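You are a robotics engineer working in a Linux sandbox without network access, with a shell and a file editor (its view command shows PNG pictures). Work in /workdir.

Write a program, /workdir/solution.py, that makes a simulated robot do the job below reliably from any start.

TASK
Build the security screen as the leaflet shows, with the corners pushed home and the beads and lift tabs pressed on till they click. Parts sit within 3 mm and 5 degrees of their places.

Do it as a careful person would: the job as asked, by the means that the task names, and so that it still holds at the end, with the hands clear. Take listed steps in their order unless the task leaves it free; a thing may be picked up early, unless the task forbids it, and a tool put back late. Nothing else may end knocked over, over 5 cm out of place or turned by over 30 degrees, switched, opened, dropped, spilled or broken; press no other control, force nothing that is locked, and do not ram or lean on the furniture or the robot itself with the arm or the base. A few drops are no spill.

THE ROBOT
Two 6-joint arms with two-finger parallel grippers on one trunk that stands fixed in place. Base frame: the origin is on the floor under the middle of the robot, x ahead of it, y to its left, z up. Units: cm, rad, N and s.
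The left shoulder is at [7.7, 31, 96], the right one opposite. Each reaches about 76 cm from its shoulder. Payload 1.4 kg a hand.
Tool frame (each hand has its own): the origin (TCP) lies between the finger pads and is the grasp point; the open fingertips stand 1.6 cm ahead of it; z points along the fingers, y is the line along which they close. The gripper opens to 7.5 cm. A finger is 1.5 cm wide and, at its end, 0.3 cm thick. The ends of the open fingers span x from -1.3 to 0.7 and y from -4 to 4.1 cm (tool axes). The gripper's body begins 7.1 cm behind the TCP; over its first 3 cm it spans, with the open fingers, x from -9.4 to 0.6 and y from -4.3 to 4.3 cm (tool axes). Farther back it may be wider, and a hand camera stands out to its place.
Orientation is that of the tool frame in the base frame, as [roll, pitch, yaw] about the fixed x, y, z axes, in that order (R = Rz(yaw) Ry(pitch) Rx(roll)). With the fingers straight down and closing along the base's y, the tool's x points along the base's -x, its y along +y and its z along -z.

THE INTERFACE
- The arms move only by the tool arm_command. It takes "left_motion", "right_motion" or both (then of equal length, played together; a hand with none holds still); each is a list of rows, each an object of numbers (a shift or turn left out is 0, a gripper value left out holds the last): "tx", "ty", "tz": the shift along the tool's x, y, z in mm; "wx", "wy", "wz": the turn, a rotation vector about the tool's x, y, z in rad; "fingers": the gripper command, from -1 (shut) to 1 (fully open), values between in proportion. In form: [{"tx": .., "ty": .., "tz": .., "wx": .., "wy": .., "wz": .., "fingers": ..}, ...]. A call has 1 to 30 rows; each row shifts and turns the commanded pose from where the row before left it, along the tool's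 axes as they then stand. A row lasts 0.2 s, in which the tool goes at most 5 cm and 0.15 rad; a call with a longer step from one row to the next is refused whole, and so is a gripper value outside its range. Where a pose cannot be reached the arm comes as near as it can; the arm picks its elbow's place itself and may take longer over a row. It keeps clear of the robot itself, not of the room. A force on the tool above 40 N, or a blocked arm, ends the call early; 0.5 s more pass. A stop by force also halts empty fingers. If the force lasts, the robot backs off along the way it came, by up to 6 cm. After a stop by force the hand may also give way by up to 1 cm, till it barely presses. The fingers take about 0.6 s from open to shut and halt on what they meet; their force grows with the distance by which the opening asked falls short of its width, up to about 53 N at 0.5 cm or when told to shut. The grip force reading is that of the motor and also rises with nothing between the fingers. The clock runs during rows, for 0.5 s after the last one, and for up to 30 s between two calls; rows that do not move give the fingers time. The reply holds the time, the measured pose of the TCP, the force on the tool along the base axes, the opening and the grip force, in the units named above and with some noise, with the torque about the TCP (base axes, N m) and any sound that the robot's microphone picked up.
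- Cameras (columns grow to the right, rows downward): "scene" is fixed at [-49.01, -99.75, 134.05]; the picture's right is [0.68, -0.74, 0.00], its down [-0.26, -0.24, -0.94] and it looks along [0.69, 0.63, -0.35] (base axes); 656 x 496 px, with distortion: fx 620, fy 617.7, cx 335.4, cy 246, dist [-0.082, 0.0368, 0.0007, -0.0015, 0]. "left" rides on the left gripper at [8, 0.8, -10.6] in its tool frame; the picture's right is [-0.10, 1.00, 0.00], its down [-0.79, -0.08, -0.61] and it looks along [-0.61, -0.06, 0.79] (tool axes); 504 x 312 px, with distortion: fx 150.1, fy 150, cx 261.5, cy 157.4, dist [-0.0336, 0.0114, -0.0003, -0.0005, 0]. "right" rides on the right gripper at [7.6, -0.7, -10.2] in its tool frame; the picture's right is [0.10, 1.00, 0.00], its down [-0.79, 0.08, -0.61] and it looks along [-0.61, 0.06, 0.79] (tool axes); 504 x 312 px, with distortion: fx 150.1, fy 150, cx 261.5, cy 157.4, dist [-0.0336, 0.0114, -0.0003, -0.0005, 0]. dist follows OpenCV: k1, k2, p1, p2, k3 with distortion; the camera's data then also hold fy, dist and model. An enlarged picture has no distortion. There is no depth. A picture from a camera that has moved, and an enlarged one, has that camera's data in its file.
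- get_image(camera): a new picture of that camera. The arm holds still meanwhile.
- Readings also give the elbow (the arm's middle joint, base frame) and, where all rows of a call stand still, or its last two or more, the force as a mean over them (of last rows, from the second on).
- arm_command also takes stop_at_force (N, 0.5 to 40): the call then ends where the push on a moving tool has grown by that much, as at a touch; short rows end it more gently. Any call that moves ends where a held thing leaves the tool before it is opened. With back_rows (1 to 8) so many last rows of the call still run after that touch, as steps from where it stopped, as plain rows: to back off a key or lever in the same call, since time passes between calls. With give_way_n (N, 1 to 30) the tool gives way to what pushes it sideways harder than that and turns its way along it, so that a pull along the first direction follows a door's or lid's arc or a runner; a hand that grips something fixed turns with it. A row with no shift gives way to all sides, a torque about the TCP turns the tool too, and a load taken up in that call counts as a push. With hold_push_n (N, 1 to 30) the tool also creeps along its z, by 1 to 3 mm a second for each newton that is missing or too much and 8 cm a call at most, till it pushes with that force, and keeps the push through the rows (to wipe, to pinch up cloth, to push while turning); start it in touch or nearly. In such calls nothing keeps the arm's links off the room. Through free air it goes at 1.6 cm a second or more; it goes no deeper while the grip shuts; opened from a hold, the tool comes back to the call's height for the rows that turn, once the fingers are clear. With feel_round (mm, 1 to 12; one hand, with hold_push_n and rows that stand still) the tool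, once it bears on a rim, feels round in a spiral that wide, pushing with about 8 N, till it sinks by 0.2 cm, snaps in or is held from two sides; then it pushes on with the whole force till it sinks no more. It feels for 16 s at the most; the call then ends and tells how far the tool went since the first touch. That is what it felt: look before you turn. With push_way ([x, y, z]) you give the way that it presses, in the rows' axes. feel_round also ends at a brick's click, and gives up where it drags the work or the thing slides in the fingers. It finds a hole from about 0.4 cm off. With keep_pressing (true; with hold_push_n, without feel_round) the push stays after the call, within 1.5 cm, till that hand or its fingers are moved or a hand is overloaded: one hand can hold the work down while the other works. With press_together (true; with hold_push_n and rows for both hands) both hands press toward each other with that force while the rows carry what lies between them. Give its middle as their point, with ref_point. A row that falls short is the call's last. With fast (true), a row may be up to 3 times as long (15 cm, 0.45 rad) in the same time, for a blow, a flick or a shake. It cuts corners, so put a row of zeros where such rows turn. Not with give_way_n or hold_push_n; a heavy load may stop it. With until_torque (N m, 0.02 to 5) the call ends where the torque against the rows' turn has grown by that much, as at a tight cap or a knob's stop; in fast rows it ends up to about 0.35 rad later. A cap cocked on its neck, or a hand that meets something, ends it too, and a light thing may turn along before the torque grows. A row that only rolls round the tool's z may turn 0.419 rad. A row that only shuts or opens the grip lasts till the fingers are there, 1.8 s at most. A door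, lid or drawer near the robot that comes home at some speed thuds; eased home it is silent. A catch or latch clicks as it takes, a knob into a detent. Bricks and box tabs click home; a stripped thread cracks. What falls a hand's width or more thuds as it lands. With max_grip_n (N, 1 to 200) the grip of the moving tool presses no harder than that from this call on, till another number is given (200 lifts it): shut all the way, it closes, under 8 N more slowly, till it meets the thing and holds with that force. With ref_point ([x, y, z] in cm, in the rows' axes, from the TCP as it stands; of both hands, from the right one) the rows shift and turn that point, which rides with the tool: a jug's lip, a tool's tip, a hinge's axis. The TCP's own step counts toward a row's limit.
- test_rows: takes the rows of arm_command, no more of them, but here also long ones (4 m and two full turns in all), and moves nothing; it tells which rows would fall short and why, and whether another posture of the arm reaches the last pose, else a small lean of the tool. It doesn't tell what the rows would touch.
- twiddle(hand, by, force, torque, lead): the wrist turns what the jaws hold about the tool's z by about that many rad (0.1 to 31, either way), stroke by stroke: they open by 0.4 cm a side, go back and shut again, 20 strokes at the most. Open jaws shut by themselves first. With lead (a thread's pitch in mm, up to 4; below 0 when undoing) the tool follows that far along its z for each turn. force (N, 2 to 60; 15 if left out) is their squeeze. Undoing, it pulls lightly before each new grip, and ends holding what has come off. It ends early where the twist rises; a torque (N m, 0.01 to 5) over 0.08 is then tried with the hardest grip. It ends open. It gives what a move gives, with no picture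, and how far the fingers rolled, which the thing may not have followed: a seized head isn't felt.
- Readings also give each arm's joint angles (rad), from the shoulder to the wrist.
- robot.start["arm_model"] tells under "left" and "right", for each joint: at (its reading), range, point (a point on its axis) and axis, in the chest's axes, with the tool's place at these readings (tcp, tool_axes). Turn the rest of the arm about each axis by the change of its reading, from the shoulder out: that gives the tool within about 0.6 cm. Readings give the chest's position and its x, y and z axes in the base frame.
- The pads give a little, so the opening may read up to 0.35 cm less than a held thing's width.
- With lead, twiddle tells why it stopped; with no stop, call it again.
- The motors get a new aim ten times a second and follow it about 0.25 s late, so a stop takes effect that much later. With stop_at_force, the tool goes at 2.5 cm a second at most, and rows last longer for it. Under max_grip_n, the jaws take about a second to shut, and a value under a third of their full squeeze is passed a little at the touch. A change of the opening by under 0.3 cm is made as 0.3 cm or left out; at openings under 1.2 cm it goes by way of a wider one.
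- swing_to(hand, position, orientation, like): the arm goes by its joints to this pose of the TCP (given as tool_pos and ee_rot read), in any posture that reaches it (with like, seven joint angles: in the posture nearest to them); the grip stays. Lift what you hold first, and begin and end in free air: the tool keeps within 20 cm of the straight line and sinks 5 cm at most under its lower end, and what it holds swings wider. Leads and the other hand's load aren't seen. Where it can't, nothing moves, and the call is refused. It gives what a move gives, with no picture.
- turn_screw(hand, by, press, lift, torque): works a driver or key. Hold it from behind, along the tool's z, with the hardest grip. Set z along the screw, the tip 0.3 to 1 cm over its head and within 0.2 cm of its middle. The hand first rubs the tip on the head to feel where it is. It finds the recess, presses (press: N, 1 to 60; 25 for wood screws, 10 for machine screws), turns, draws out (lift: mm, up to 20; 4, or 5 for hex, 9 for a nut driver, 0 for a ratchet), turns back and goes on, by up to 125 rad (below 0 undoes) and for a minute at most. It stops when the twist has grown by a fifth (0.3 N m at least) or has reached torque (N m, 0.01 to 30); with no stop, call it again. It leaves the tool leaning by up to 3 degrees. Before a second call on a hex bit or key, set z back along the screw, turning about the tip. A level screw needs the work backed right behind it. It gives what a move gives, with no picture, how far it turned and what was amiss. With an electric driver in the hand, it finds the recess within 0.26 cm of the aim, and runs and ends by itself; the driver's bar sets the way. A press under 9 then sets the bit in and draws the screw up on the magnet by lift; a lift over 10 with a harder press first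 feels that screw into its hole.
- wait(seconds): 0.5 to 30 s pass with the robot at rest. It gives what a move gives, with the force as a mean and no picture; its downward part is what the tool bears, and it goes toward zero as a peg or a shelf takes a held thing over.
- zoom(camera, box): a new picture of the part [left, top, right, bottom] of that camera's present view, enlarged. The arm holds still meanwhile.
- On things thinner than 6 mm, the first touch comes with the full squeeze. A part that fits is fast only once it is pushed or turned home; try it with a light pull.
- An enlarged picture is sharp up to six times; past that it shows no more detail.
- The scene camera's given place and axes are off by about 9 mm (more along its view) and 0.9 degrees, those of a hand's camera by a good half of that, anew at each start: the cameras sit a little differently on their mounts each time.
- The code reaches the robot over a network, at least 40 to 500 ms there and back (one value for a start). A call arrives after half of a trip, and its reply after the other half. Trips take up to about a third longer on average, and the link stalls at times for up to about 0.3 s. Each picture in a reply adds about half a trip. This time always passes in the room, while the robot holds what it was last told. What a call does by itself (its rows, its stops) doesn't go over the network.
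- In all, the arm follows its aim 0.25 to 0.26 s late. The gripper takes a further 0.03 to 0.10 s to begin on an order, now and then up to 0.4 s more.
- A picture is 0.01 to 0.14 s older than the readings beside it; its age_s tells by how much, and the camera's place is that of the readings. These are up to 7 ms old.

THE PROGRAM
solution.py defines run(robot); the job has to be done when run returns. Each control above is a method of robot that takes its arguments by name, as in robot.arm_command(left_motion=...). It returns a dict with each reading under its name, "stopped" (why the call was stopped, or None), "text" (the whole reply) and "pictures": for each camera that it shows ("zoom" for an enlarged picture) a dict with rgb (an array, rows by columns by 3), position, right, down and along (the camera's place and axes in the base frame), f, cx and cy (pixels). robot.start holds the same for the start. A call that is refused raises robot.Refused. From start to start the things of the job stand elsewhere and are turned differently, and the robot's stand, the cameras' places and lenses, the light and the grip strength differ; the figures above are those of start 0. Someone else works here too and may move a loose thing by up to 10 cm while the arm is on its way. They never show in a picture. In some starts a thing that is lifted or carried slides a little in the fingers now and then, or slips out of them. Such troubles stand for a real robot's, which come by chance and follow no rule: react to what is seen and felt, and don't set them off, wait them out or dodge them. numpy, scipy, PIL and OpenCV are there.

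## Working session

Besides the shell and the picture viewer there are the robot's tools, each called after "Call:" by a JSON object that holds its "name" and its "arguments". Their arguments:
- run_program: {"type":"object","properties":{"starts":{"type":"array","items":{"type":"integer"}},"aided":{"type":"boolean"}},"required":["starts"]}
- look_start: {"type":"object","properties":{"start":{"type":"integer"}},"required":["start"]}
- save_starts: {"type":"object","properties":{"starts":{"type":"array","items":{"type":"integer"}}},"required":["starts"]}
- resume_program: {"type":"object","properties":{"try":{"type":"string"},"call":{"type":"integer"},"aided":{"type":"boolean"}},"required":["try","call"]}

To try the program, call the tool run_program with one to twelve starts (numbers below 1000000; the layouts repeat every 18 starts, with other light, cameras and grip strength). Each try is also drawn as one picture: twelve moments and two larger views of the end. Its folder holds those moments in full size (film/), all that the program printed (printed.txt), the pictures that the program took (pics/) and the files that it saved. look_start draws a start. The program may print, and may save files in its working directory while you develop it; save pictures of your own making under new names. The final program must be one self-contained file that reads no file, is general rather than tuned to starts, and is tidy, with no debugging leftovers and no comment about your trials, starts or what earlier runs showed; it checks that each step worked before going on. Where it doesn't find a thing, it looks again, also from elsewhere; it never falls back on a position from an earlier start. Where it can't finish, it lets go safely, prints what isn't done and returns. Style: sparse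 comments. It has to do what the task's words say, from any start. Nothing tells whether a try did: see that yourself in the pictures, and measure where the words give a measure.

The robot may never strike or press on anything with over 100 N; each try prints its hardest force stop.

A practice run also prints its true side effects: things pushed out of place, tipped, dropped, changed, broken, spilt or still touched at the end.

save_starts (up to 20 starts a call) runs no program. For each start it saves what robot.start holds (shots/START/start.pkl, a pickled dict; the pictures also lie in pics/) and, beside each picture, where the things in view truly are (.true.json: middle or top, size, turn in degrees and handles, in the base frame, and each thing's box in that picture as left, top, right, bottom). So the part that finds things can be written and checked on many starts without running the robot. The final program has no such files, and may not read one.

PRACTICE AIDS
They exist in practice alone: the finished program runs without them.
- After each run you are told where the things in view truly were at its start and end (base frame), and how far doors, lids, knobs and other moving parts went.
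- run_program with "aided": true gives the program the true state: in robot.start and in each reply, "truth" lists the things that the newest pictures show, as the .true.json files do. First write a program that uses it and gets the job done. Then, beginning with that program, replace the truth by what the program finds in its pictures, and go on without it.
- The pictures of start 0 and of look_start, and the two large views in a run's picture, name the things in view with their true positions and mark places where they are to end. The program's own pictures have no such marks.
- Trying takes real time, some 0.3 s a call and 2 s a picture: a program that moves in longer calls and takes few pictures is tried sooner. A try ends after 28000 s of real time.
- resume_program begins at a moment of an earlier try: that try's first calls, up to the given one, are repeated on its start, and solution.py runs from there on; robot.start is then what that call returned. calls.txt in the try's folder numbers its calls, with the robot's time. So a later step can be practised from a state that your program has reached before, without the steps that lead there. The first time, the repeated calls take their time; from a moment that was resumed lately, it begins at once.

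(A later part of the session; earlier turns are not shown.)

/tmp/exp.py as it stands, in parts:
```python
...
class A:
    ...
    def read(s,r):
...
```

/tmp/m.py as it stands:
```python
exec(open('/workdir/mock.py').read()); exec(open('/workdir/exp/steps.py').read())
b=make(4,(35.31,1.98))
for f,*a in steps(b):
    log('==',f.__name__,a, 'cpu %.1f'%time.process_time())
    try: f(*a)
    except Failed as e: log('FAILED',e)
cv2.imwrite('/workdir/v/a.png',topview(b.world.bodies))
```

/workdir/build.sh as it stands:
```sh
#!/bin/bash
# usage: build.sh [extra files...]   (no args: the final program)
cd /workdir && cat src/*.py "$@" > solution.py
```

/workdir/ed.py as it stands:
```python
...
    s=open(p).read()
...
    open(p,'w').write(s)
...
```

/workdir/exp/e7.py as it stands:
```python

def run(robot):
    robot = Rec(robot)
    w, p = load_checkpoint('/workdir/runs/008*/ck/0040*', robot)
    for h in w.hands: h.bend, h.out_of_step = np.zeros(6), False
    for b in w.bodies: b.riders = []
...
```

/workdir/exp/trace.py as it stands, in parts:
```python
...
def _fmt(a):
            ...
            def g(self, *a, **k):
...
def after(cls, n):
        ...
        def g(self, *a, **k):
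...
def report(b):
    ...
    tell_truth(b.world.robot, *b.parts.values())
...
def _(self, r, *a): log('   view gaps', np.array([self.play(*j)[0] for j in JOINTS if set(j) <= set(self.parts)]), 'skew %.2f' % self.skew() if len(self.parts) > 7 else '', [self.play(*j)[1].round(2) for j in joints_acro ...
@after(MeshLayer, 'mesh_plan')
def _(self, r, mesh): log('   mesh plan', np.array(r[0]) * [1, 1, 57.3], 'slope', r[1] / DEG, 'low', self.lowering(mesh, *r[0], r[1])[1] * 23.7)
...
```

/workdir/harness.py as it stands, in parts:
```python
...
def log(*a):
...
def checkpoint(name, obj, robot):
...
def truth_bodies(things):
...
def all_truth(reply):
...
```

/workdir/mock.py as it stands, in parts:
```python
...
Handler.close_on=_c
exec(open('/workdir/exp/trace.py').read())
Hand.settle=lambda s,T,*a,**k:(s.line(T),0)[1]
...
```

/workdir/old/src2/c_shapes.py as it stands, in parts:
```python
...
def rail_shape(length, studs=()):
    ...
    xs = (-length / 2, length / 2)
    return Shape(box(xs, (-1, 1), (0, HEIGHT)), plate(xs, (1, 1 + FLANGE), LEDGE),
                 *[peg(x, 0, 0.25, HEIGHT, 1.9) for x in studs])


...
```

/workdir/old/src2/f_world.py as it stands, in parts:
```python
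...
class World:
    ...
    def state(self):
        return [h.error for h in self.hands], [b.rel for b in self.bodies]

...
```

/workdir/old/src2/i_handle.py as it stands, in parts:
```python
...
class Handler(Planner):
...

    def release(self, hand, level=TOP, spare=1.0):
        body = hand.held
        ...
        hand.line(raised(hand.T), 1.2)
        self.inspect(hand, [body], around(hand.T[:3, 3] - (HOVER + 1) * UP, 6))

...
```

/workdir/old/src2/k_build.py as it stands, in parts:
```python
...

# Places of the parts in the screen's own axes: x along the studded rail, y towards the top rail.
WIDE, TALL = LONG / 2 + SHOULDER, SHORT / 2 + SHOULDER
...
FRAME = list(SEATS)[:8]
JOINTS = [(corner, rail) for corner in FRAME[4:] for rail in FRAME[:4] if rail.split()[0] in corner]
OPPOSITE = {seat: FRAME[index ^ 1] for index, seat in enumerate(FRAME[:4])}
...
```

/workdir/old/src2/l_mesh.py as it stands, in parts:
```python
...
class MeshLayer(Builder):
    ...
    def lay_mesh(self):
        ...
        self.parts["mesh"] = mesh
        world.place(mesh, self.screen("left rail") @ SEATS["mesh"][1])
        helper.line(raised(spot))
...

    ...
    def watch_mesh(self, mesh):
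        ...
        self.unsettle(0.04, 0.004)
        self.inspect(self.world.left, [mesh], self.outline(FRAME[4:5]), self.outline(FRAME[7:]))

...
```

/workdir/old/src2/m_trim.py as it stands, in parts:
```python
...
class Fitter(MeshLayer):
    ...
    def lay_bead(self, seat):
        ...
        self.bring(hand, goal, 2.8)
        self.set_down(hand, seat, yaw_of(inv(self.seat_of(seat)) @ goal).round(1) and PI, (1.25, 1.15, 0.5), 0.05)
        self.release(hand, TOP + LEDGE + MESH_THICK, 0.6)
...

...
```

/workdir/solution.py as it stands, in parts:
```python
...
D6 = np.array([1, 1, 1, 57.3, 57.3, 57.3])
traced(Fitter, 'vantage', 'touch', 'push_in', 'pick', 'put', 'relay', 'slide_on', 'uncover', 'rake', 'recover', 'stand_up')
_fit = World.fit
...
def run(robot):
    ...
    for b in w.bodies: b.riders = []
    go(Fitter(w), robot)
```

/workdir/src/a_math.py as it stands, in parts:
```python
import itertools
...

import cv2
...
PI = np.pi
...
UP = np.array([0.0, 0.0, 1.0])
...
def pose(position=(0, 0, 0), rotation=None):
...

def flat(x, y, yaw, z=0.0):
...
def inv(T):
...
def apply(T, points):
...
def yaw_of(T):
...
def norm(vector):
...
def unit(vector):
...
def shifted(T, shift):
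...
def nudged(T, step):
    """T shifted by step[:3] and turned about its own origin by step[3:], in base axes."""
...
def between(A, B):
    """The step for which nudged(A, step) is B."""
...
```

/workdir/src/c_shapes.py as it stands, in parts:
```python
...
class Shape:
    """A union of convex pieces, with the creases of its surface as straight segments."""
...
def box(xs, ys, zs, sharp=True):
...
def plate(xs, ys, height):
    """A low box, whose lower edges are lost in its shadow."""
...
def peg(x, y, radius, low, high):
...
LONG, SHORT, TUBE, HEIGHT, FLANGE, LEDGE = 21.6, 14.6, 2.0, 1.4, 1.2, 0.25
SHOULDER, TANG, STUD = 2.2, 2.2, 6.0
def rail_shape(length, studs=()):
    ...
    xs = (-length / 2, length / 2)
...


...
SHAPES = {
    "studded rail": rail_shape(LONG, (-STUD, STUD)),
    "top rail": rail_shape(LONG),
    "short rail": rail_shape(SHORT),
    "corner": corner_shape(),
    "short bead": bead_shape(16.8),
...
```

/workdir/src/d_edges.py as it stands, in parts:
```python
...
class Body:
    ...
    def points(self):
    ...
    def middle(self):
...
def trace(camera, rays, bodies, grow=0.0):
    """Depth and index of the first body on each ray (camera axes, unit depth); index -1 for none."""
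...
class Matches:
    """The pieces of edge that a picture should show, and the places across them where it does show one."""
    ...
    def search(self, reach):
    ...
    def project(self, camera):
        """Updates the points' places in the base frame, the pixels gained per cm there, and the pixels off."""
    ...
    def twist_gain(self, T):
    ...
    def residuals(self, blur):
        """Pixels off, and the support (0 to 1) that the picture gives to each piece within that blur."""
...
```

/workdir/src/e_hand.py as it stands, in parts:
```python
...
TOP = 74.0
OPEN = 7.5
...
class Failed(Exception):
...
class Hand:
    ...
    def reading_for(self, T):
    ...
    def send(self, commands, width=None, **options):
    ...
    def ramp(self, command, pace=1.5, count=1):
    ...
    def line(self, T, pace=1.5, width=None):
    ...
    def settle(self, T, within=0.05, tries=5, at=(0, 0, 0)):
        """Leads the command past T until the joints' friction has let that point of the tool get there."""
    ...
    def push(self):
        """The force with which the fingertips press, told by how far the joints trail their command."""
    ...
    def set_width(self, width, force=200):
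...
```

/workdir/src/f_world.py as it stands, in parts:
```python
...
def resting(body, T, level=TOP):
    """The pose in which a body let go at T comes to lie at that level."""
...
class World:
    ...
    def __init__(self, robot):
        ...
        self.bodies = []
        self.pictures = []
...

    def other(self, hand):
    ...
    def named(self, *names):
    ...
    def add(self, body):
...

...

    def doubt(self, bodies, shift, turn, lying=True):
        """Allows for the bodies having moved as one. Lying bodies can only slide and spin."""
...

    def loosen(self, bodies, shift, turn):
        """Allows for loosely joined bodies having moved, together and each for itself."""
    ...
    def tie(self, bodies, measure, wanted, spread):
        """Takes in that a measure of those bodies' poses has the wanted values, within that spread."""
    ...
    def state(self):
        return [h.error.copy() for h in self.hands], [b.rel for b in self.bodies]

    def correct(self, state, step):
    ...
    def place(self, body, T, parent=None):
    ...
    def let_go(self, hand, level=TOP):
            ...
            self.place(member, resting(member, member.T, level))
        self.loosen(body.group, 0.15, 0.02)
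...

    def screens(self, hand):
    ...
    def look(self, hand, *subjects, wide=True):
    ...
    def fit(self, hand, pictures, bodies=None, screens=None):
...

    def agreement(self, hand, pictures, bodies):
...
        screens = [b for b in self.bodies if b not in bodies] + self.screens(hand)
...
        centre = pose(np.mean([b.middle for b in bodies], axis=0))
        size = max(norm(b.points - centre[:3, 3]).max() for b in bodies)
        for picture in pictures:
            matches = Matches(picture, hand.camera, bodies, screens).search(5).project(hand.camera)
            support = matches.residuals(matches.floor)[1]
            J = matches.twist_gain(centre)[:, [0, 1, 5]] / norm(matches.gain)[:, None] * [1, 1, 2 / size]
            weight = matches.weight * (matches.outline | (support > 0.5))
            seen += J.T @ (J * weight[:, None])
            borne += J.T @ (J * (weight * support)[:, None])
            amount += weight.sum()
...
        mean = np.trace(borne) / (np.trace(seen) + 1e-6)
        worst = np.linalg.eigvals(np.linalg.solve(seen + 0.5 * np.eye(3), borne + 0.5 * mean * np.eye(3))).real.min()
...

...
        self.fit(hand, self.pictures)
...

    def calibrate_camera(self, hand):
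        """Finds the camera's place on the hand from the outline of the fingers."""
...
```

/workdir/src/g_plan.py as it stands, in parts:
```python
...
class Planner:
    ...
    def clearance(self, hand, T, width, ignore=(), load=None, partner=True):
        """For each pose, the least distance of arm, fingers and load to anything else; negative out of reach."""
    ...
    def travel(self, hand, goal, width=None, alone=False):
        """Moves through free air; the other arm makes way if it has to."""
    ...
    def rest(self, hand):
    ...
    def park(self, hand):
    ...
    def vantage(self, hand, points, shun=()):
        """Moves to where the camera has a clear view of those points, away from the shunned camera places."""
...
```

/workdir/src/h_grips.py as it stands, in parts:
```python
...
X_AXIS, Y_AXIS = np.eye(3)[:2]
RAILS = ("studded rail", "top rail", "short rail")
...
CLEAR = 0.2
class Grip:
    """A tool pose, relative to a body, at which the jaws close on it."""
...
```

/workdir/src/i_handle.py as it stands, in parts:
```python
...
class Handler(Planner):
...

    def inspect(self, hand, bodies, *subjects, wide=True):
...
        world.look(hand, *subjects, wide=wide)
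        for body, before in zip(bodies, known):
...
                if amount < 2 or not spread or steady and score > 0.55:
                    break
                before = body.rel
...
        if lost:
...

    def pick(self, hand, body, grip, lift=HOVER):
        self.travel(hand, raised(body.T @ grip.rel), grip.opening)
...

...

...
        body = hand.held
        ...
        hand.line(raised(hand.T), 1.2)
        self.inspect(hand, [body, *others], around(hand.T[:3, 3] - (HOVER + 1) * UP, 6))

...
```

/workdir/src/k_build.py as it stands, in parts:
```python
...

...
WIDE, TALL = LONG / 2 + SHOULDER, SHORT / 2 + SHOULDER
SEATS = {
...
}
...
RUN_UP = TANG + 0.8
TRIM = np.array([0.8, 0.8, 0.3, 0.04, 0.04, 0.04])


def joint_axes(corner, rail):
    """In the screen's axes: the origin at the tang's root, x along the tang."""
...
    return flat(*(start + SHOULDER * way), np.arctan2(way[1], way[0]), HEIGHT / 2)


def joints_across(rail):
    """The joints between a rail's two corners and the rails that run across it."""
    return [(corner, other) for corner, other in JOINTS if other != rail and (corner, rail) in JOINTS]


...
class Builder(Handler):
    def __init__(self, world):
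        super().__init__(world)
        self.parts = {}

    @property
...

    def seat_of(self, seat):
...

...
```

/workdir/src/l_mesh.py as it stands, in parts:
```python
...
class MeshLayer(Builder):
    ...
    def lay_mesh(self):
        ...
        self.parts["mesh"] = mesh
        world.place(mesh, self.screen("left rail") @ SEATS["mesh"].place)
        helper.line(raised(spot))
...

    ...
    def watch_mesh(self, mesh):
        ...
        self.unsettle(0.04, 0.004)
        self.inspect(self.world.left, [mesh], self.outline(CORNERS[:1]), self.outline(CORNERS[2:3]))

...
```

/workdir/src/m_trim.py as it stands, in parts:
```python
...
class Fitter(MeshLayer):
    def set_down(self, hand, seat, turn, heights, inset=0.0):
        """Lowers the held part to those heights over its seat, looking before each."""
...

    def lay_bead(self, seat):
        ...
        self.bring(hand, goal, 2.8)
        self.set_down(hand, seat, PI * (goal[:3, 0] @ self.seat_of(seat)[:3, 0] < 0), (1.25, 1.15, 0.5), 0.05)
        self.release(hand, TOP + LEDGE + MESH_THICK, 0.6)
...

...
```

View /workdir/v/a.png

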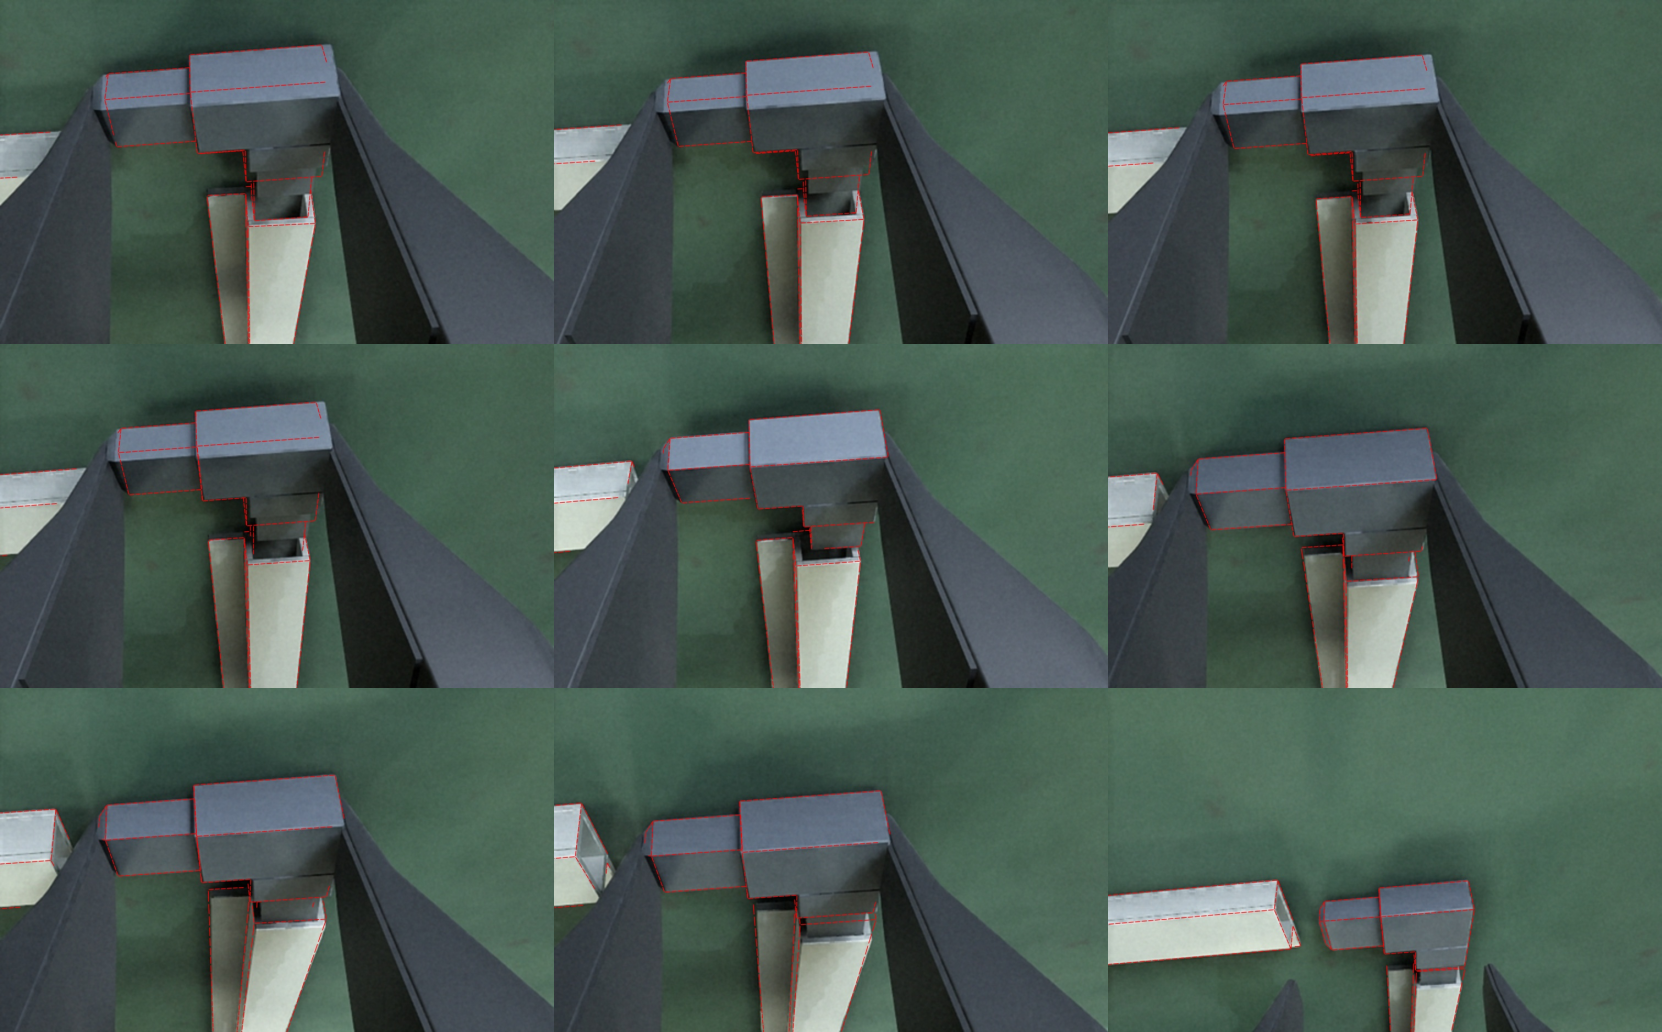

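```bash
cd /workdir && mkdir -p old/src2 && cp src/*.py old/src2/ && python - <<'E'
def sub(p, *pairs):
    s=open(p).read()
    for a,b in pairs:
        assert s.count(a)==1,(p,a,s.count(a))
        s=s.replace(a,b)
    open(p,'w').write(s)
def cut(p,a,b,new):
    s=open(p).read(); i=s.index(a); j=s.index(b,i) if b else len(s)
    open(p,'w').write(s[:i]+new+s[j:])
import inspect
open('ed.py','w').write('''def sub(p, *pairs):
    s=open(p).read()
    for a,b in pairs:
        assert s.count(a)==1,(p,a,s.count(a))
        s=s.replace(a,b)
    open(p,'w').write(s)
def cut(p,a,b,new):
    s=open(p).read(); i=s.index(a); j=s.index(b,i) if b else len(s)
    open(p,'w').write(s[:i]+new+s[j:])
''')
sub('src/c_shapes.py',("""    return Shape(box(xs, (-1, 1), (0, HEIGHT)), plate(xs, (1, 1 + FLANGE), LEDGE),
                 *[peg(x, 0, 0.25, HEIGHT, 1.9) for x in studs])""","""    walls = [box(xs, ys, (0, HEIGHT)) for ys in ((-1, -0.82), (0.82, 1))]
    walls += [box(xs, (-1, 1), zs) for zs in ((0, 0.18), (HEIGHT - 0.18, HEIGHT))]
    core = box((xs[0] + 2.4, xs[1] - 2.4), (-1, 1), (0, HEIGHT), False)
    return Shape(*walls, core, plate(xs, (1, 1 + FLANGE), LEDGE), *[peg(x, 0, 0.25, HEIGHT, 1.9) for x in studs])"""))
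cut('src/f_world.py','    def agreement(','    def calibrate_camera(','''    def agreement(self, hand, pictures, bodies):
        """How far (0 to 1) the pictures bear out the bodies' edges in the worst direction, how much edge they
        should show, and the weight of the evidence."""
        screens = [b for b in self.bodies if b not in bodies] + self.screens(hand)
        seen, borne, amount, evidence = np.zeros((3, 3)), np.zeros((3, 3)), 0.0, 0.0
        centre = pose(np.mean([b.middle for b in bodies], axis=0))
        size = max(norm(b.points - centre[:3, 3]).max() for b in bodies)
        for picture in pictures:
            matches = Matches(picture, hand.camera, bodies, screens).search(5).project(hand.camera)
            support = matches.residuals(matches.floor)[1]
            J = matches.twist_gain(centre)[:, [0, 1, 5]] / norm(matches.gain)[:, None] * [1, 1, 2 / size]
            weight = matches.weight * (matches.outline | (support > 0.5))
            seen += J.T @ (J * weight[:, None])
            borne += J.T @ (J * (weight * support)[:, None])
            amount += weight.sum()
            evidence += matches.weight @ (support - 0.15 - 0.25 * matches.outline)
        mean = np.trace(borne) / (np.trace(seen) + 1e-6)
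        worst = np.linalg.eigvals(np.linalg.solve(seen + 0.5 * np.eye(3), borne + 0.5 * mean * np.eye(3))).real.min()
        return worst, amount, evidence

    def refit(self, hand, bodies, spread, lying):
        """Fits the last pictures again with more freedom for those bodies, and keeps the better result."""
        state, cov = self.state(), self.cov.copy()
        before = self.agreement(hand, self.pictures, bodies)[2]
        self.doubt(bodies, spread, spread / 6, lying)
        self.fit(hand, self.pictures)
        if self.agreement(hand, self.pictures, bodies)[2] < before:
            self.correct(state, np.zeros(len(cov)))
            self.cov = cov

''')
sub('src/f_world.py',("return [h.error for h in self.hands], [b.rel","return [h.error.copy() for h in self.hands], [b.rel"),
("""    def doubt(self""","""    def forget(self, body):
        self.bodies.remove(body)
        self.last_seen = body.middle

    def doubt(self"""),
("""        self.pictures = []
""","""        self.pictures = []
        self.last_seen = None
"""),
("""        self.loosen(body.group, 0.15, 0.02)
""","""        self.loosen(body.group, 0.15, 0.02)
        body.riders = []
"""))
cut('src/i_handle.py','    def inspect(','    def pick(','''    def inspect(self, hand, bodies, *subjects, wide=True):
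        """Looks, and makes sure that those bodies are where they are taken to be."""
        world, known, lost = self.world, [body.rel for body in bodies], []
        world.look(hand, *subjects, wide=wide)
        for body, before in zip(bodies, known):
            lying = body.name != "mesh" and (body.parent is None or body.points[:, 2].min() < TOP + 0.6)
            for spread in (0.3, 0.9, 0.3, 0):
                score, amount, _ = world.agreement(hand, world.pictures, [body])
                steady = norm(between(before, body.rel) * [1, 1, 1, 4, 4, 4]) < 0.25
                if amount < 2 or not spread or steady and score > 0.55:
                    break
                before = body.rel
                world.refit(hand, [body], spread, lying)
            if score < 0.35 and amount >= 2:
                lost.append(body)
        for body in lost:
            world.forget(body)
        if lost:
            raise Failed("the %s is not where it was" % lost[0].name)

''')
cut('src/k_build.py','# Places of the parts',None,'''# For each seat, in the leaflet's order: the part, its pose in the screen's axes (x along the studded rail,
# y towards the top rail), and the seat that it hangs on.
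Seat = namedtuple("Seat", "part place anchor")
WIDE, TALL = LONG / 2 + SHOULDER, SHORT / 2 + SHOULDER
SEATS = {
    "bottom rail": Seat("studded rail", flat(0, -TALL, 0), None),
    "bottom left corner": Seat("corner", flat(-WIDE, -TALL, 0), "bottom rail"),
    "bottom right corner": Seat("corner", flat(WIDE, -TALL, PI / 2), "bottom rail"),
    "left rail": Seat("short rail", flat(-WIDE, 0, -PI / 2), "bottom left corner"),
    "right rail": Seat("short rail", flat(WIDE, 0, PI / 2), "bottom right corner"),
    "top rail": Seat("top rail", flat(0, TALL, PI), "right rail"),
    "top left corner": Seat("corner", flat(-WIDE, TALL, -PI / 2), "top rail"),
    "top right corner": Seat("corner", flat(WIDE, TALL, PI), "top rail"),
    "mesh": Seat("mesh", flat(0, 0, 0, LEDGE), "left rail"),
    "left bead": Seat("short bead", flat(1.6 - WIDE, 0, -PI / 2, 0.45), "left rail"),
    "right bead": Seat("short bead", flat(WIDE - 1.6, 0, PI / 2, 0.45), "right rail"),
    "bottom bead": Seat("brown bead", flat(0, 1.6 - TALL, 0, 0.45), "bottom rail"),
    "top bead": Seat("black bead", flat(0, TALL - 1.6, PI, 0.45), "top rail"),
    "left tab": Seat("tab", flat(-STUD, -TALL, 0, HEIGHT), "bottom rail"),
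    "right tab": Seat("tab", flat(STUD, -TALL, 0, HEIGHT), "bottom rail"),
}
SIDES = [seat for seat in SEATS if "rail" in seat]
CORNERS = [seat for seat in SEATS if "corner" in seat]
JOINTS = [(corner, rail) for corner in CORNERS for rail in SIDES if rail.split()[0] in corner]
OPPOSITE = dict(zip(SIDES, SIDES[::-1]))
RUN_UP = TANG + 0.8
TRIM = np.array([0.8, 0.8, 0.3, 0.04, 0.04, 0.04])


def joint_axes(corner, rail):
    """In the screen's axes: the origin at the tang's root, x along the tang."""
    start = SEATS[corner].place[:2, 3]
    way = unit(SEATS[rail].place[:2, 3] - start)
    return flat(*(start + SHOULDER * way), np.arctan2(way[1], way[0]), HEIGHT / 2)


def joints_across(rail):
    """The joints between a rail's two corners and the rails that run across it."""
    return [(corner, other) for corner, other in JOINTS if other != rail and (corner, rail) in JOINTS]


def grid(xs, ys, z=0.0):
    return np.array([(x, y, z) for x in np.arange(*xs) for y in np.arange(*ys)])


class Builder(Handler):
    def __init__(self, world):
        super().__init__(world)
        self.parts = {}

    @property
    def site(self):
        x, y = self.bench[:2, 3]
        return flat(max(x + 1.5, 40), y + 29, -PI / 2, TOP)

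    @property
    def reserved(self):
        return apply(self.site, grid((-17, 18), (-11, 14)))

    def screen(self, seat="bottom rail"):
        """The screen's axes, as the part in that seat has them."""
        return self.parts[seat].T @ inv(SEATS[seat].place) if seat else self.site

    def seat_of(self, seat):
        return self.screen(SEATS[seat].anchor) @ SEATS[seat].place

    def play(self, corner, rail):
        """The gap at a joint, how far the tube's mouth lies to the side of the tang's axis, and the angle."""
        axes = joint_axes(corner, rail)
        mouth = inv(self.screen(corner) @ axes) @ self.screen(rail) @ axes
        return np.array([*mouth[:2, 3], yaw_of(mouth)])

    def engaged(self, joint):
        return set(joint) <= set(self.parts) and (abs(self.play(*joint)) < (TANG - 0.4, 0.5, 0.2)).all()

    def skew(self):
        """How far the top corners are from lying square above the bottom ones."""
        a, b, c, d = (self.parts[seat].T[:3, 3] for seat in CORNERS)
        return (c + d - a - b) @ unit(b + d - a - c) / 2

    def unsettle(self, shift, turn):
        """Allows for the frame's parts having slid, as far as their joints let them."""
        plays = {joint: self.play(*joint) for joint in JOINTS if self.engaged(joint)}
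        self.world.loosen([b for b in self.parts.values() if b.parent is None], shift, turn)
        for joint, (gap, _, angle) in plays.items():
            self.world.tie([self.parts[seat] for seat in joint], lambda: self.play(*joint),
                           (max(gap, 0), 0, 0.7 * angle), (1.5 * shift, 0.04, 0.025))

    def outline(self, seats):
        return np.vstack([around(self.parts[seat].middle, 3.5) for seat in seats])

    def view_frame(self, shift=0.2):
        """Measures all that is built, from above."""
        hand, corners = self.world.left, [seat for seat in CORNERS if seat in self.parts]
        self.vantage(hand, np.vstack([part.points for part in self.parts.values()]))
        self.unsettle(shift, shift / 12)
        self.inspect(hand, list(self.parts.values()), *[self.outline([seat]) for seat in corners])

    def spare(self, seat, near):
        loose = [b for b in self.world.named(SEATS[seat].part) if b not in self.parts.values()]
        return min(loose, key=lambda b: cKDTree(near[:, :2]).query(b.middle[:2])[0]
                   + 3 * cKDTree(self.reserved[:, :2]).query(b.middle[:2])[0])

    def lay_rail(self, seat):
        if seat in self.parts:
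            return
        rail = self.world.named(SEATS[seat].part)[0]
        screen = self.site if seat == "bottom rail" else self.screen() @ pose(RUN_UP * Y_AXIS)
        goal = screen @ SEATS[seat].place
        area = self.footprint(rail, goal)
        if seat == "top rail":
            area = np.vstack([area, apply(self.screen(), grid((-10, 11), (-7, 12)))[:, :2]])
        self.clear(area, [rail, *self.parts.values()])
        hand, goal = self.take(rail, [goal], hands=[self.world.left])
        self.put(hand, goal)
        self.parts[seat] = rail

    def fit_corner(self, seat):
        joint = seat, SEATS[seat].anchor
        way = joint_axes(*joint)[:3, 0]
        free_tang = X_AXIS if SEATS[seat].place[:3, 1] @ way > 0.5 else Y_AXIS
        self.join(seat, joint[1], way, joint, lambda corner: corner_grips(corner, free_tang), 0.13)

    def fit_side(self, seat):
        places = -SEATS[seat].place[1, 0] * np.array([2, 0, 4])
        self.join(seat, "bottom rail", -Y_AXIS, (SEATS[seat].anchor, seat),
                  lambda rail: [g for rank, x in enumerate(places) for g in rail_grips(rail, x, 0.3 * rank)], 0.6)

    def join(self, seat, onto, way, joint, grips_on, within):
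        """Makes one joint; once the part is joined at its other end too, square_up sees to it."""

        def grips(part):
            """Those with the camera over the joint are better."""
            return [Grip(g.rel, g.width, g.cost - (SEATS[seat].place @ g.rel)[:3, 0] @ way) for g in grips_on(part)]

        for _ in range(4):
            if seat not in self.parts:
                self.line_up(seat, onto, way, grips)
            elif self.play(*joint)[0] < within or all(self.engaged(j) for j in JOINTS if seat in j):
                return
            else:
                self.seize(self.parts[seat], grips(self.parts[seat]))
            self.slide_on(seat, [onto], way, [joint])
        raise Failed("the %s does not go home" % seat)

    def fit_top(self):
        """Swings the side rails until their mouths are as far apart as the tangs, and slides the top on."""
        hand, joints = self.world.left, joints_across("top rail")
        if all(self.engaged(joint) for joint in joints):
            return
        for _ in range(4):
            self.view_frame()
            if max(self.play(corner, "top rail")[0] for corner, _ in joints) > 0.25:
                raise Failed("a top corner is not home")
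            spread = self.play(*joints[1])[1] - self.play(*joints[0])[1] - 0.05
            if abs(spread) < 0.17 or any(self.engaged(joint) for joint in joints):
                break
            turns = {"left rail": -spread / (SHORT - 1), "right rail": spread / (SHORT - 1)}
            seat = min(turns, key=lambda s: abs(yaw_of(inv(self.screen()) @ self.screen(s)) + turns[s]))
            rail, mouth = self.parts[seat], SEATS[seat].place[1, 0]
            self.seize(rail, rail_grips(rail, 4.5 * mouth))
            pivot = pose(-mouth * (SHORT / 2 - 1) * X_AXIS)
            hand.settle(rail.T @ pivot @ flat(0, 0, turns[seat].clip(-0.03, 0.03)) @ inv(rail.rel @ pivot), 0.04, 4)
            self.release(hand)
        self.push_in("top rail")
        if not all(self.engaged(joint) for joint in joints):
            raise Failed("the top does not go on")

    def seize(self, part, grips):
        """Grips a part of the frame where it lies."""
        grip = self.best_way(part, self.world.left, grips, [part.T], list(self.parts.values()))[1]
        if not grip:
            raise Failed("the %s can't be gripped where it lies" % part.name)
        self.pick(self.world.left, part, grip, 0)

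    def push_in(self, seat):
        """Pushes a rail, with its two corners, squarely towards the opposite one until that gives way too."""
        hand, rail, joints = self.world.left, self.parts[seat], joints_across(seat)
        way, bead = SEATS[seat].place[:3, 1], self.parts.get(seat.replace("rail", "bead"))
        rail.riders = [self.parts[corner] for corner, _ in joints]
        rail.riders += [self.parts[s] for s in list(SEATS)[9:] if s in self.parts and SEATS[s].anchor == seat]
        self.seize(rail, grips_at(rail, (0, 0.58, 0), Y_AXIS, TUBE + 1.15, 0.65) if bead
                   else grips_at(rail, (0, 0, 0), Y_AXIS, TUBE, 0.65 if "mesh" in self.parts else 0.45))
        plays = np.array([self.play(*joint) for joint in joints])
        if plays[:, 0].min() > TANG + 0.1 and abs(plays[:, 1].mean()) > 0.2:
            # Dragged along the table, the rail would leave a corner behind.
            goal = shifted(hand.T, plays[:, 1].mean() * np.cross(UP, rail.T[:3, 1]))
            for T in (raised(hand.T, 0.7), raised(goal, 0.7), goal):
                hand.line(T, 0.4)
            hand.settle(goal, 0.08, 3)
        self.vantage(self.world.right, self.outline(CORNERS))
        beyond = max(self.play(*joint)[0] for joint in joints_across(OPPOSITE[seat]))
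        beyond += 0.15 + abs(self.skew()) * all(self.engaged(joint) for joint in joints)
        self.slide_on(seat, [other for _, other in joints], way, joints, beyond)

    def square_up(self):
        for _ in range(7):
            self.view_frame()
            gaps = {seat: max(self.play(*joint)[0] for joint in joints_across(seat)) for seat in SIDES}
            if max(gaps.values()) < 0.1 and abs(self.skew()) < 0.13:
                return
            homeward = (inv(self.screen()) @ self.site)[:3, 3].clip(-2, 2)
            self.push_in(max(SIDES, key=lambda s: max(gaps[s], gaps[OPPOSITE[s]] - 0.02, 0.05)
                             + 0.01 * SEATS[s].place[:3, 1] @ homeward))
        raise Failed("the frame does not close")

    def line_up(self, seat, onto, way, grips_on):
        """Sets a part down a run-up short of its seat, and grips it anew so that it lies flat."""
        hand = self.world.left

        def at(gap):
            return self.screen(onto) @ shifted(SEATS[seat].place, -gap * way)

        area = np.vstack([apply(at(gap), SHAPES[SEATS[seat].part].dots) for gap in (0, RUN_UP)])
        part = self.spare(seat, area)
        self.clear(area, [part, *self.parts.values()])
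        self.take(part, [at(RUN_UP)], hands=[hand], grips=self.usable(hand, grips_on(part), at(0), [part]))
        self.unsettle(0.15, 0.015)
        self.bring(hand, at(RUN_UP), others=[self.parts[SEATS[seat].anchor]])
        self.lower(hand, at(RUN_UP))
        self.release(hand)
        self.parts[seat] = part
        self.seize(part, grips_on(part))

    def slide_on(self, seat, onto, way, joints, beyond=0.0):
        """Slides the held part home along the table, watching how the loose parts ahead of it give way."""
        world, hand, part = self.world, self.world.left, self.parts[seat]
        watched = [self.parts[s] for s in joints[0]] if len(joints) == 1 else [part]
        trim, start = between(hand.reading_for(hand.T), hand.command), hand.T
        gaps, moved, waits, wiggle = np.array([self.play(*joint)[0] for joint in joints]), 0.0, 0, 0
        allowed = gaps.max() + beyond + 1.5
        for step in range(30):
            self.unsettle(0.05 + 0.35 * abs(moved) * (gaps.min() < TANG + 0.5), 0.008)
            world.loosen(part.group, 0.04, 0.004)
            if len(joints) > 1:
                world.look(world.right, self.outline(CORNERS), self.outline(CORNERS[1::2]), wide=step == 0)
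            spots = np.vstack([around((self.screen(joint[0]) @ joint_axes(*joint))[:3, 3], 6) for joint in joints])
            self.inspect(hand, watched, spots, wide=step == 0)
            plays = np.array([self.play(*joint) for joint in joints])
            last_gaps, gaps, (gap, offset) = gaps, plays[:, 0], plays[:, :2].mean(0)
            beyond -= moved * (last_gaps.max() < 0.15)
            if gaps.max() < (0.1 if last_gaps.max() < 0.15 and step else 0.035) and beyond <= 0:
                break
            screen = nudged(self.screen(onto[0]), between(self.screen(onto[0]), self.screen(onto[-1])) / 2)
            ahead = screen[:3, :3] @ way
            if between(start, hand.T)[:3] @ ahead + gap > allowed:
                break
            side = np.cross(UP, ahead)
            miss = between(hand.T, screen @ SEATS[seat].place @ inv(part.rel))
            free = np.clip(gap - 0.7, 0, 1)
            miss[:3] = miss[2] * UP + (free * offset + (1 - free) * (len(joints) == 1) * miss[:3] @ side) * side
            stride = 0.3 if gap > TANG - 0.5 else np.clip(gap + 0.08 + beyond / 2, 0.15, 0.6)
            if gaps.min() > TANG + 0.45 or gaps.min() > TANG - 0.15 and abs(offset) > 0.25:
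                stride = gaps.min() - TANG - 0.25
            elif gaps.min() > TANG and abs(offset) > 0.07 and waits < 4:
                stride, waits = 0, waits + 1
            stuck = moved > 0.08 and gap < TANG + 0.2 and ((last_gaps - gaps < 0.4 * moved) & (gaps > 0.1)).any()
            wiggle = (-np.sign(wiggle) or 1) * stuck * (len(joints) == 1 or gap > 1)
            last, aim = hand.T, nudged(hand.T, miss + np.r_[stride * ahead + 0.08 * wiggle * side, np.zeros(3)])
            aim = nudged(aim, np.r_[np.zeros(3), 0.012 * wiggle * (len(joints) == 1) * UP])
            hand.send(hand.ramp(nudged(hand.reading_for(aim), trim), 0.25))
            trim = np.clip(trim + 0.6 * between(hand.T, aim), -TRIM, TRIM)
            moved = between(last, hand.T)[:3] @ ahead
        self.unsettle(0.2, 0.015)
        self.release(hand, others=[b for b in watched if b is not part])
''')
sub('src/a_math.py',("import itertools\n","import itertools\nfrom collections import namedtuple\n"))
sub('src/i_handle.py',("""    def __init__(self, world):
        super().__init__(world)
        self.reserved = np.zeros((1, 2))

""",""),("def release(self, hand, level=TOP, spare=1.0):","def release(self, hand, level=TOP, spare=1.4, others=()):"),
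("self.inspect(hand, [body], around(hand.T[:3, 3]","self.inspect(hand, [body, *others], around(hand.T[:3, 3]"))
import re
for p in ('src/l_mesh.py','src/m_trim.py'):
    s=open(p).read()
    s=s.replace('FRAME[4:5]','CORNERS[:1]').replace('FRAME[7:]','CORNERS[2:3]').replace('FRAME[4:]','CORNERS').replace('SEATS["mesh"][1]','SEATS["mesh"].place')
    s=s.replace("yaw_of(inv(self.seat_of(seat)) @ goal).round(1) and PI","PI * (goal[:3, 0] @ self.seat_of(seat)[:3, 0] < 0)")
    open(p,'w').write(s)
cut('src/m_trim.py','    def seat_of','    def set_down','')
E
cat > src/n_job.py <<'E'


# ---------------------------------------------------------------- the job

class Job(Fitter):
    def empty(self, hand):
        """Gets rid of what the hand holds without dropping it, and lifts the hand clear."""
        world, body = self.world, hand.held
        if body:
            if hand.width < hand.grip_width - 0.5:
                hand.held = None
                for member in set(body.group) & set(world.bodies):
                    world.forget(member)
            else:
                if body.points[:, 2].min() > TOP + 0.3:
                    self.set_aside(hand)
                hand.set_width(hand.width + 1.2)
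                world.let_go(hand)
        if hand.T[2, 3] < TOP + 5:
            hand.line(raised(hand.T), 1.0)

    def set_aside(self, hand):
        """Lowers the held body on to a free place until it is felt to rest."""
        body = hand.held
        if hand.T[2, 3] < TOP + 5:
            hand.line(raised(hand.T), 1.0)
        poses, cost = self.free_places(body, resting(body, body.T))
        tools = poses[np.argsort(cost)] @ inv(body.rel)
        fine = np.minimum(*[self.clearance(hand, raised(tools, z), OPEN, partner=False) for z in (0.3, 5)]) > CLEAR
        if not fine.any():
            raise Failed("there is no place for the %s" % body.name)
        self.travel(hand, raised(tools[fine][0], 5))
        for height in np.arange(2.5, -1.1, -0.4):
            hand.line(raised(tools[fine][0], height), 0.8)
            if hand.push[2] < -3:
                break

    def review(self):
        """Tells from where the parts lie which seats are taken."""
        self.parts = {}
        for seat, (name, _, anchor) in SEATS.items():
            reach = (6, 0.3) if name in RAILS[:2] else (RUN_UP + 1.5, 0.2) if seat in SIDES + CORNERS else (1.5, 0.3)
            for body in self.world.named(name):
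                body.riders = []
                if (not anchor or anchor in self.parts) and body not in self.parts.values():
                    turns = FLIPS if name == "mesh" else [np.eye(4), flat(0, 0, PI)][:1 + (seat not in SIDES + CORNERS)]
                    misses = np.array([between(self.seat_of(seat), body.T @ turn) for turn in turns])
                    if (norm(misses.reshape(-1, 2, 3)) < reach).all(1).any():
                        self.parts[seat] = body

    def recover(self):
        for hand in self.world.hands:
            self.empty(hand)
        self.find_missing()
        self.review()
        if self.parts:
            self.view_frame(0.5)
            self.review()
E
cat > exp/steps.py <<'E'

KIT = {"studded rail": 1, "top rail": 1, "short rail": 2, "corner": 4, "short bead": 2, "black bead": 1, "brown bead": 1, "tab": 2, "mesh": 1, "stand": 1}
def find_missing(b):
    w = b.world
    for attempt in range(2):
        if all(len(w.named(n)) >= c for n, c in KIT.items()): return
        if attempt: [b.park(h) for h in w.hands]
        truth = truth_bodies([t for t in all_truth(w.robot.get_image(camera='scene'))])
        for t in sorted(truth, key=lambda t: -min([norm(t.middle - o.middle) for o in w.named(t.name)] + [99])):
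            if len(w.named(t.name)) < KIT[t.name] and min([norm(t.middle - o.middle) for o in w.named(t.name)] + [99]) > 2:
                log('REFOUND', _fmt(t)); w.doubt([w.add(t)], 0.3, 0.03)
    if not all(len(w.named(n)) >= c for n, c in KIT.items()): raise Failed('missing')
if not hasattr(Job, 'find_missing'): Job.find_missing = find_missing

def steps(b):
    return [(b.lay_rail, 'bottom rail'), (b.fit_corner, 'bottom left corner'), (b.fit_corner, 'bottom right corner'), (b.fit_side, 'left rail'), (b.fit_side, 'right rail'),
            (b.lay_rail, 'top rail'), (b.fit_corner, 'top left corner'), (b.fit_corner, 'top right corner'), (b.fit_top,), (b.square_up,), (b.lay_mesh,), (b.square_up,),
            *[x for s in ('left', 'right', 'bottom', 'top') for x in ((b.lay_bead, s + ' bead'), (b.press_on, s + ' bead', (0, -6, 6)))],
            *[x for s in ('left', 'right') for x in ((b.lay_tab, s + ' tab'), (b.press_on, s + ' tab', (0,)))], (b.square_up,)]

def go(b, robot, first=0, last=99):
    fails = 0; i = first
    while i < min(last, len(steps(b))):
        f, *a = steps(b)[i]
        log('=== STEP', i, f.__name__, a, 'cpu %.0f' % time.process_time())
        try:
            f(*a); i += 1; report(b); checkpoint('s%d' % i, b, robot)
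        except Failed as e:
            log('FAILED', e); print('FAILED', i, e); fails += 1
            if 'click' in str(e): i += 1; continue
            if fails > 6 or i == 10: return
            try: b.recover()
            except Failed as e: log('RECOVER FAILED', e); b.recover()
            log('seats', list(b.parts))
            if i < 10: i = 0
E
sed -i 's/go(Fitter(w), robot)/w.last_seen = None; go(Job(w), robot)/' exp/e7.py; sed -i 's/^traced(Fitter/traced(Job/' exp/trace.py; sed -i 's/return Fitter(w)/return Job(w)/' mock.py
python - <<'E'
exec(open('/workdir/ed.py').read())
sub('/workdir/exp/trace.py',("@after(MeshLayer, 'mesh_plan')","""@after(Builder, 'view_frame')
def _(self, r, *a): log('   view gaps', np.array([self.play(*j)[0] for j in JOINTS if set(j) <= set(self.parts)]), 'skew %.2f' % self.skew() if len(self.parts) > 7 else '', [self.play(*j)[1].round(2) for j in joints_across('top rail') if set(j) <= set(self.parts)])
@after(MeshLayer, 'mesh_plan')"""))
E
timeout 500 python /tmp/m.py | grep -E "==|FAILED|Error|Trace" | cut -c1-100 | tail -32
```

```text
[0 0] == lay_rail ['bottom rail'] cpu 1.1Traceback (most recent call last):
  File "/tmp/m.py", line 5, in <module>
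    try: f(*a)
         ~^^^^
  File "/workdir/src/k_build.py", line 117, in lay_rail
    self.clear(area, [rail, *self.parts.values()])
    ~~~~~~~~~~^^^^^^^^^^^^^^^^^^^^^^^^^^^^^^^^^^^^
  File "/workdir/src/i_handle.py", line 142, in clear
    self.relay(body, [(self.world.left, self.fitting(body, all_grips(body)))], dots)
    ~~~~~~~~~~^^^^^^^^^^^^^^^^^^^^^^^^^^^^^^^^^^^^^^^^^^^^^^^^^^^^^^^^^^^^^^^^^^^^^^
  File "<string>", line 16, in g
  File "/workdir/src/i_handle.py", line 111, in relay
    self.pick(hand, body, grip)
    ~~~~~~~~~^^^^^^^^^^^^^^^^^^
  File "<string>", line 16, in g
  File "/workdir/src/i_handle.py", line 168, in pick
    self.inspect(hand, [body], around(apply(body.T @ grip.rel, (0, 0, 1)), 5))
    ~~~~~~~~~~~~^^^^^^^^^^^^^^^^^^^^^^^^^^^^^^^^^^^^^^^^^^^^^^^^^^^^^^^^^^^^^^
  File "/workdir/src/i_handle.py", line 152, in inspect
    score, amount, _ = world.agreement(hand, world.pictures, [body])
    ^^^^^^^^^^^^^^^^
ValueError: not enough values to unpack (expected 3, got 2)
```

```bash
cd /workdir && sed -i 's/(1,10)$/(1,10,1)\nWorld.refit=lambda *a:None/' mock.py && timeout 500 python /tmp/m.py 2>&1 | grep -E "==|FAILED|Error|Trace|line [0-9]" | cut -c1-100 | tail -36; ./build.sh harness.py exp/trace.py exp/steps.py exp/e7.py
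```

```text
[0 0] == lay_rail ['bottom rail'] cpu 1.1
[34 59] == fit_corner ['bottom left corner'] cpu 2.0
[59 100] == fit_corner ['bottom right corner'] cpu 2.2
[84 137] == fit_side ['left rail'] cpu 2.5
[120 195] == fit_side ['right rail'] cpu 3.3
[156 250] == lay_rail ['top rail'] cpu 4.4
[167 267] == fit_corner ['top left corner'] cpu 4.6
[192 310] == fit_corner ['top right corner'] cpu 5.1
[217 349] == fit_top [] cpu 5.7
[235 382] == square_up [] cpu 6.5
[236 388] == lay_mesh [] cpu 6.7
[269 451] == square_up [] cpu 7.6
[270 453] == lay_bead ['left bead'] cpu 7.7
[285 479] == press_on ['left bead', (0, -6, 6)] cpu 8.0
[321 520] FAILED the left bead did not click
[321 520] == lay_bead ['right bead'] cpu 8.3
[348 569] == press_on ['right bead', (0, -6, 6)] cpu 8.8
[384 610] FAILED the right bead did not click
[384 610] == lay_bead ['bottom bead'] cpu 9.0
[411 653] == press_on ['bottom bead', (0, -6, 6)] cpu 9.5
[447 695] FAILED the bottom bead did not click
[447 695] == lay_bead ['top bead'] cpu 9.8
[476 753] == press_on ['top bead', (0, -6, 6)] cpu 10.4
[512 798] FAILED the top bead did not click
[512 798] == lay_tab ['left tab'] cpu 10.6
[539 845] == press_on ['left tab', (0,)] cpu 11.1
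[551 858] FAILED the left tab did not click
[551 858] == lay_tab ['right tab'] cpu 11.2
[589 924] == press_on ['right tab', (0,)] cpu 11.9
[601 938] FAILED the right tab did not click
[601 938] == square_up [] cpu 12.0
```

Call:
{"name": "resume_program", "arguments": {"try": "runs/008_start4", "call": 40, "aided": true}}

```text
start 4: the program ran to its end; ended at 676 s after 660 calls; force stops 0; side effects: none; picture: runs/019_start4/film.png
truly, at the start (base frame, cm): studded bottom rail middle [57.4, 5.3, 74.9], turned -80.0 degrees; plain top rail middle [42.3, 12.0, 74.7], turned 95.0 degrees; security mesh panel middle [45.6, -35.8, 82.9], turned -9.0 degrees; short screen rail middle [32.7, 13.4, 74.7], turned -120.0 degrees; short screen rail middle [65.2, 26.5, 74.7], turned -15.0 degrees; screen corner stake middle [28.3, 29.3, 74.7], turned -77.0 degrees; screen corner stake middle [63.7, 38.2, 74.7], turned -67.0 degrees; screen corner stake middle [40.3, 40.8, 74.7], turned -11.0 degrees; screen corner stake middle [48.5, 53.7, 74.7], turned 74.0 degrees; short clamping bead middle [57.0, -17.7, 74.6], turned -4.0 degrees; short clamping bead middle [33.7, -13.2, 74.6], turned 27.0 degrees; long clamping bead middle [42.9, -27.2, 74.6], turned -5.0 degrees; long clamping bead middle [26.6, -36.9, 74.6], turned 89.0 degrees; lift tab middle [30.5, -35.6, 74.8], turned 92.0 degrees; lift tab middle [45.1, -5.9, 74.8], turned -119.0 degrees; slotted mesh stand middle [45.6, -36.0, 75.6], turned -99.0 degrees
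truly, at the end (base frame, cm): studded bottom rail middle [29.8, 31.0, 74.9], turned -91.0 degrees; plain top rail middle [47.6, 30.9, 74.7], turned 89.0 degrees; security mesh panel middle [45.6, -35.8, 82.9], turned -9.0 degrees; short screen rail middle [38.4, 18.5, 74.7], turned 0.0 degrees; short screen rail middle [38.9, 43.4, 74.7], turned 180.0 degrees; screen corner stake middle [46.2, 19.5, 74.7], turned 90.0 degrees; screen corner stake middle [46.7, 42.2, 74.7], turned 179.0 degrees; screen corner stake middle [31.1, 42.3, 74.7], turned -90.0 degrees; screen corner stake middle [30.6, 19.6, 74.7], turned -1.0 degrees; short clamping bead middle [57.0, -17.7, 74.6], turned -4.0 degrees; short clamping bead middle [33.7, -13.2, 74.6], turned 27.0 degrees; long clamping bead middle [42.9, -27.2, 74.6], turned -5.0 degrees; long clamping bead middle [26.6, -36.9, 74.6], turned 89.0 degrees; lift tab middle [30.5, -35.6, 74.8], turned 92.0 degrees; lift tab middle [45.1, -5.9, 74.8], turned -119.0 degrees
FAILED 1 the corner is not where it was
FAILED 3 the left arm was stopped
FAILED 4 the fingers met something at the short rail
FAILED 9 the fingers met something at the studded rail
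FAILED 9 the fingers met something at the studded rail
FAILED 9 the fingers met something at the studded rail
FAILED 9 the fingers met something at the studded rail
```

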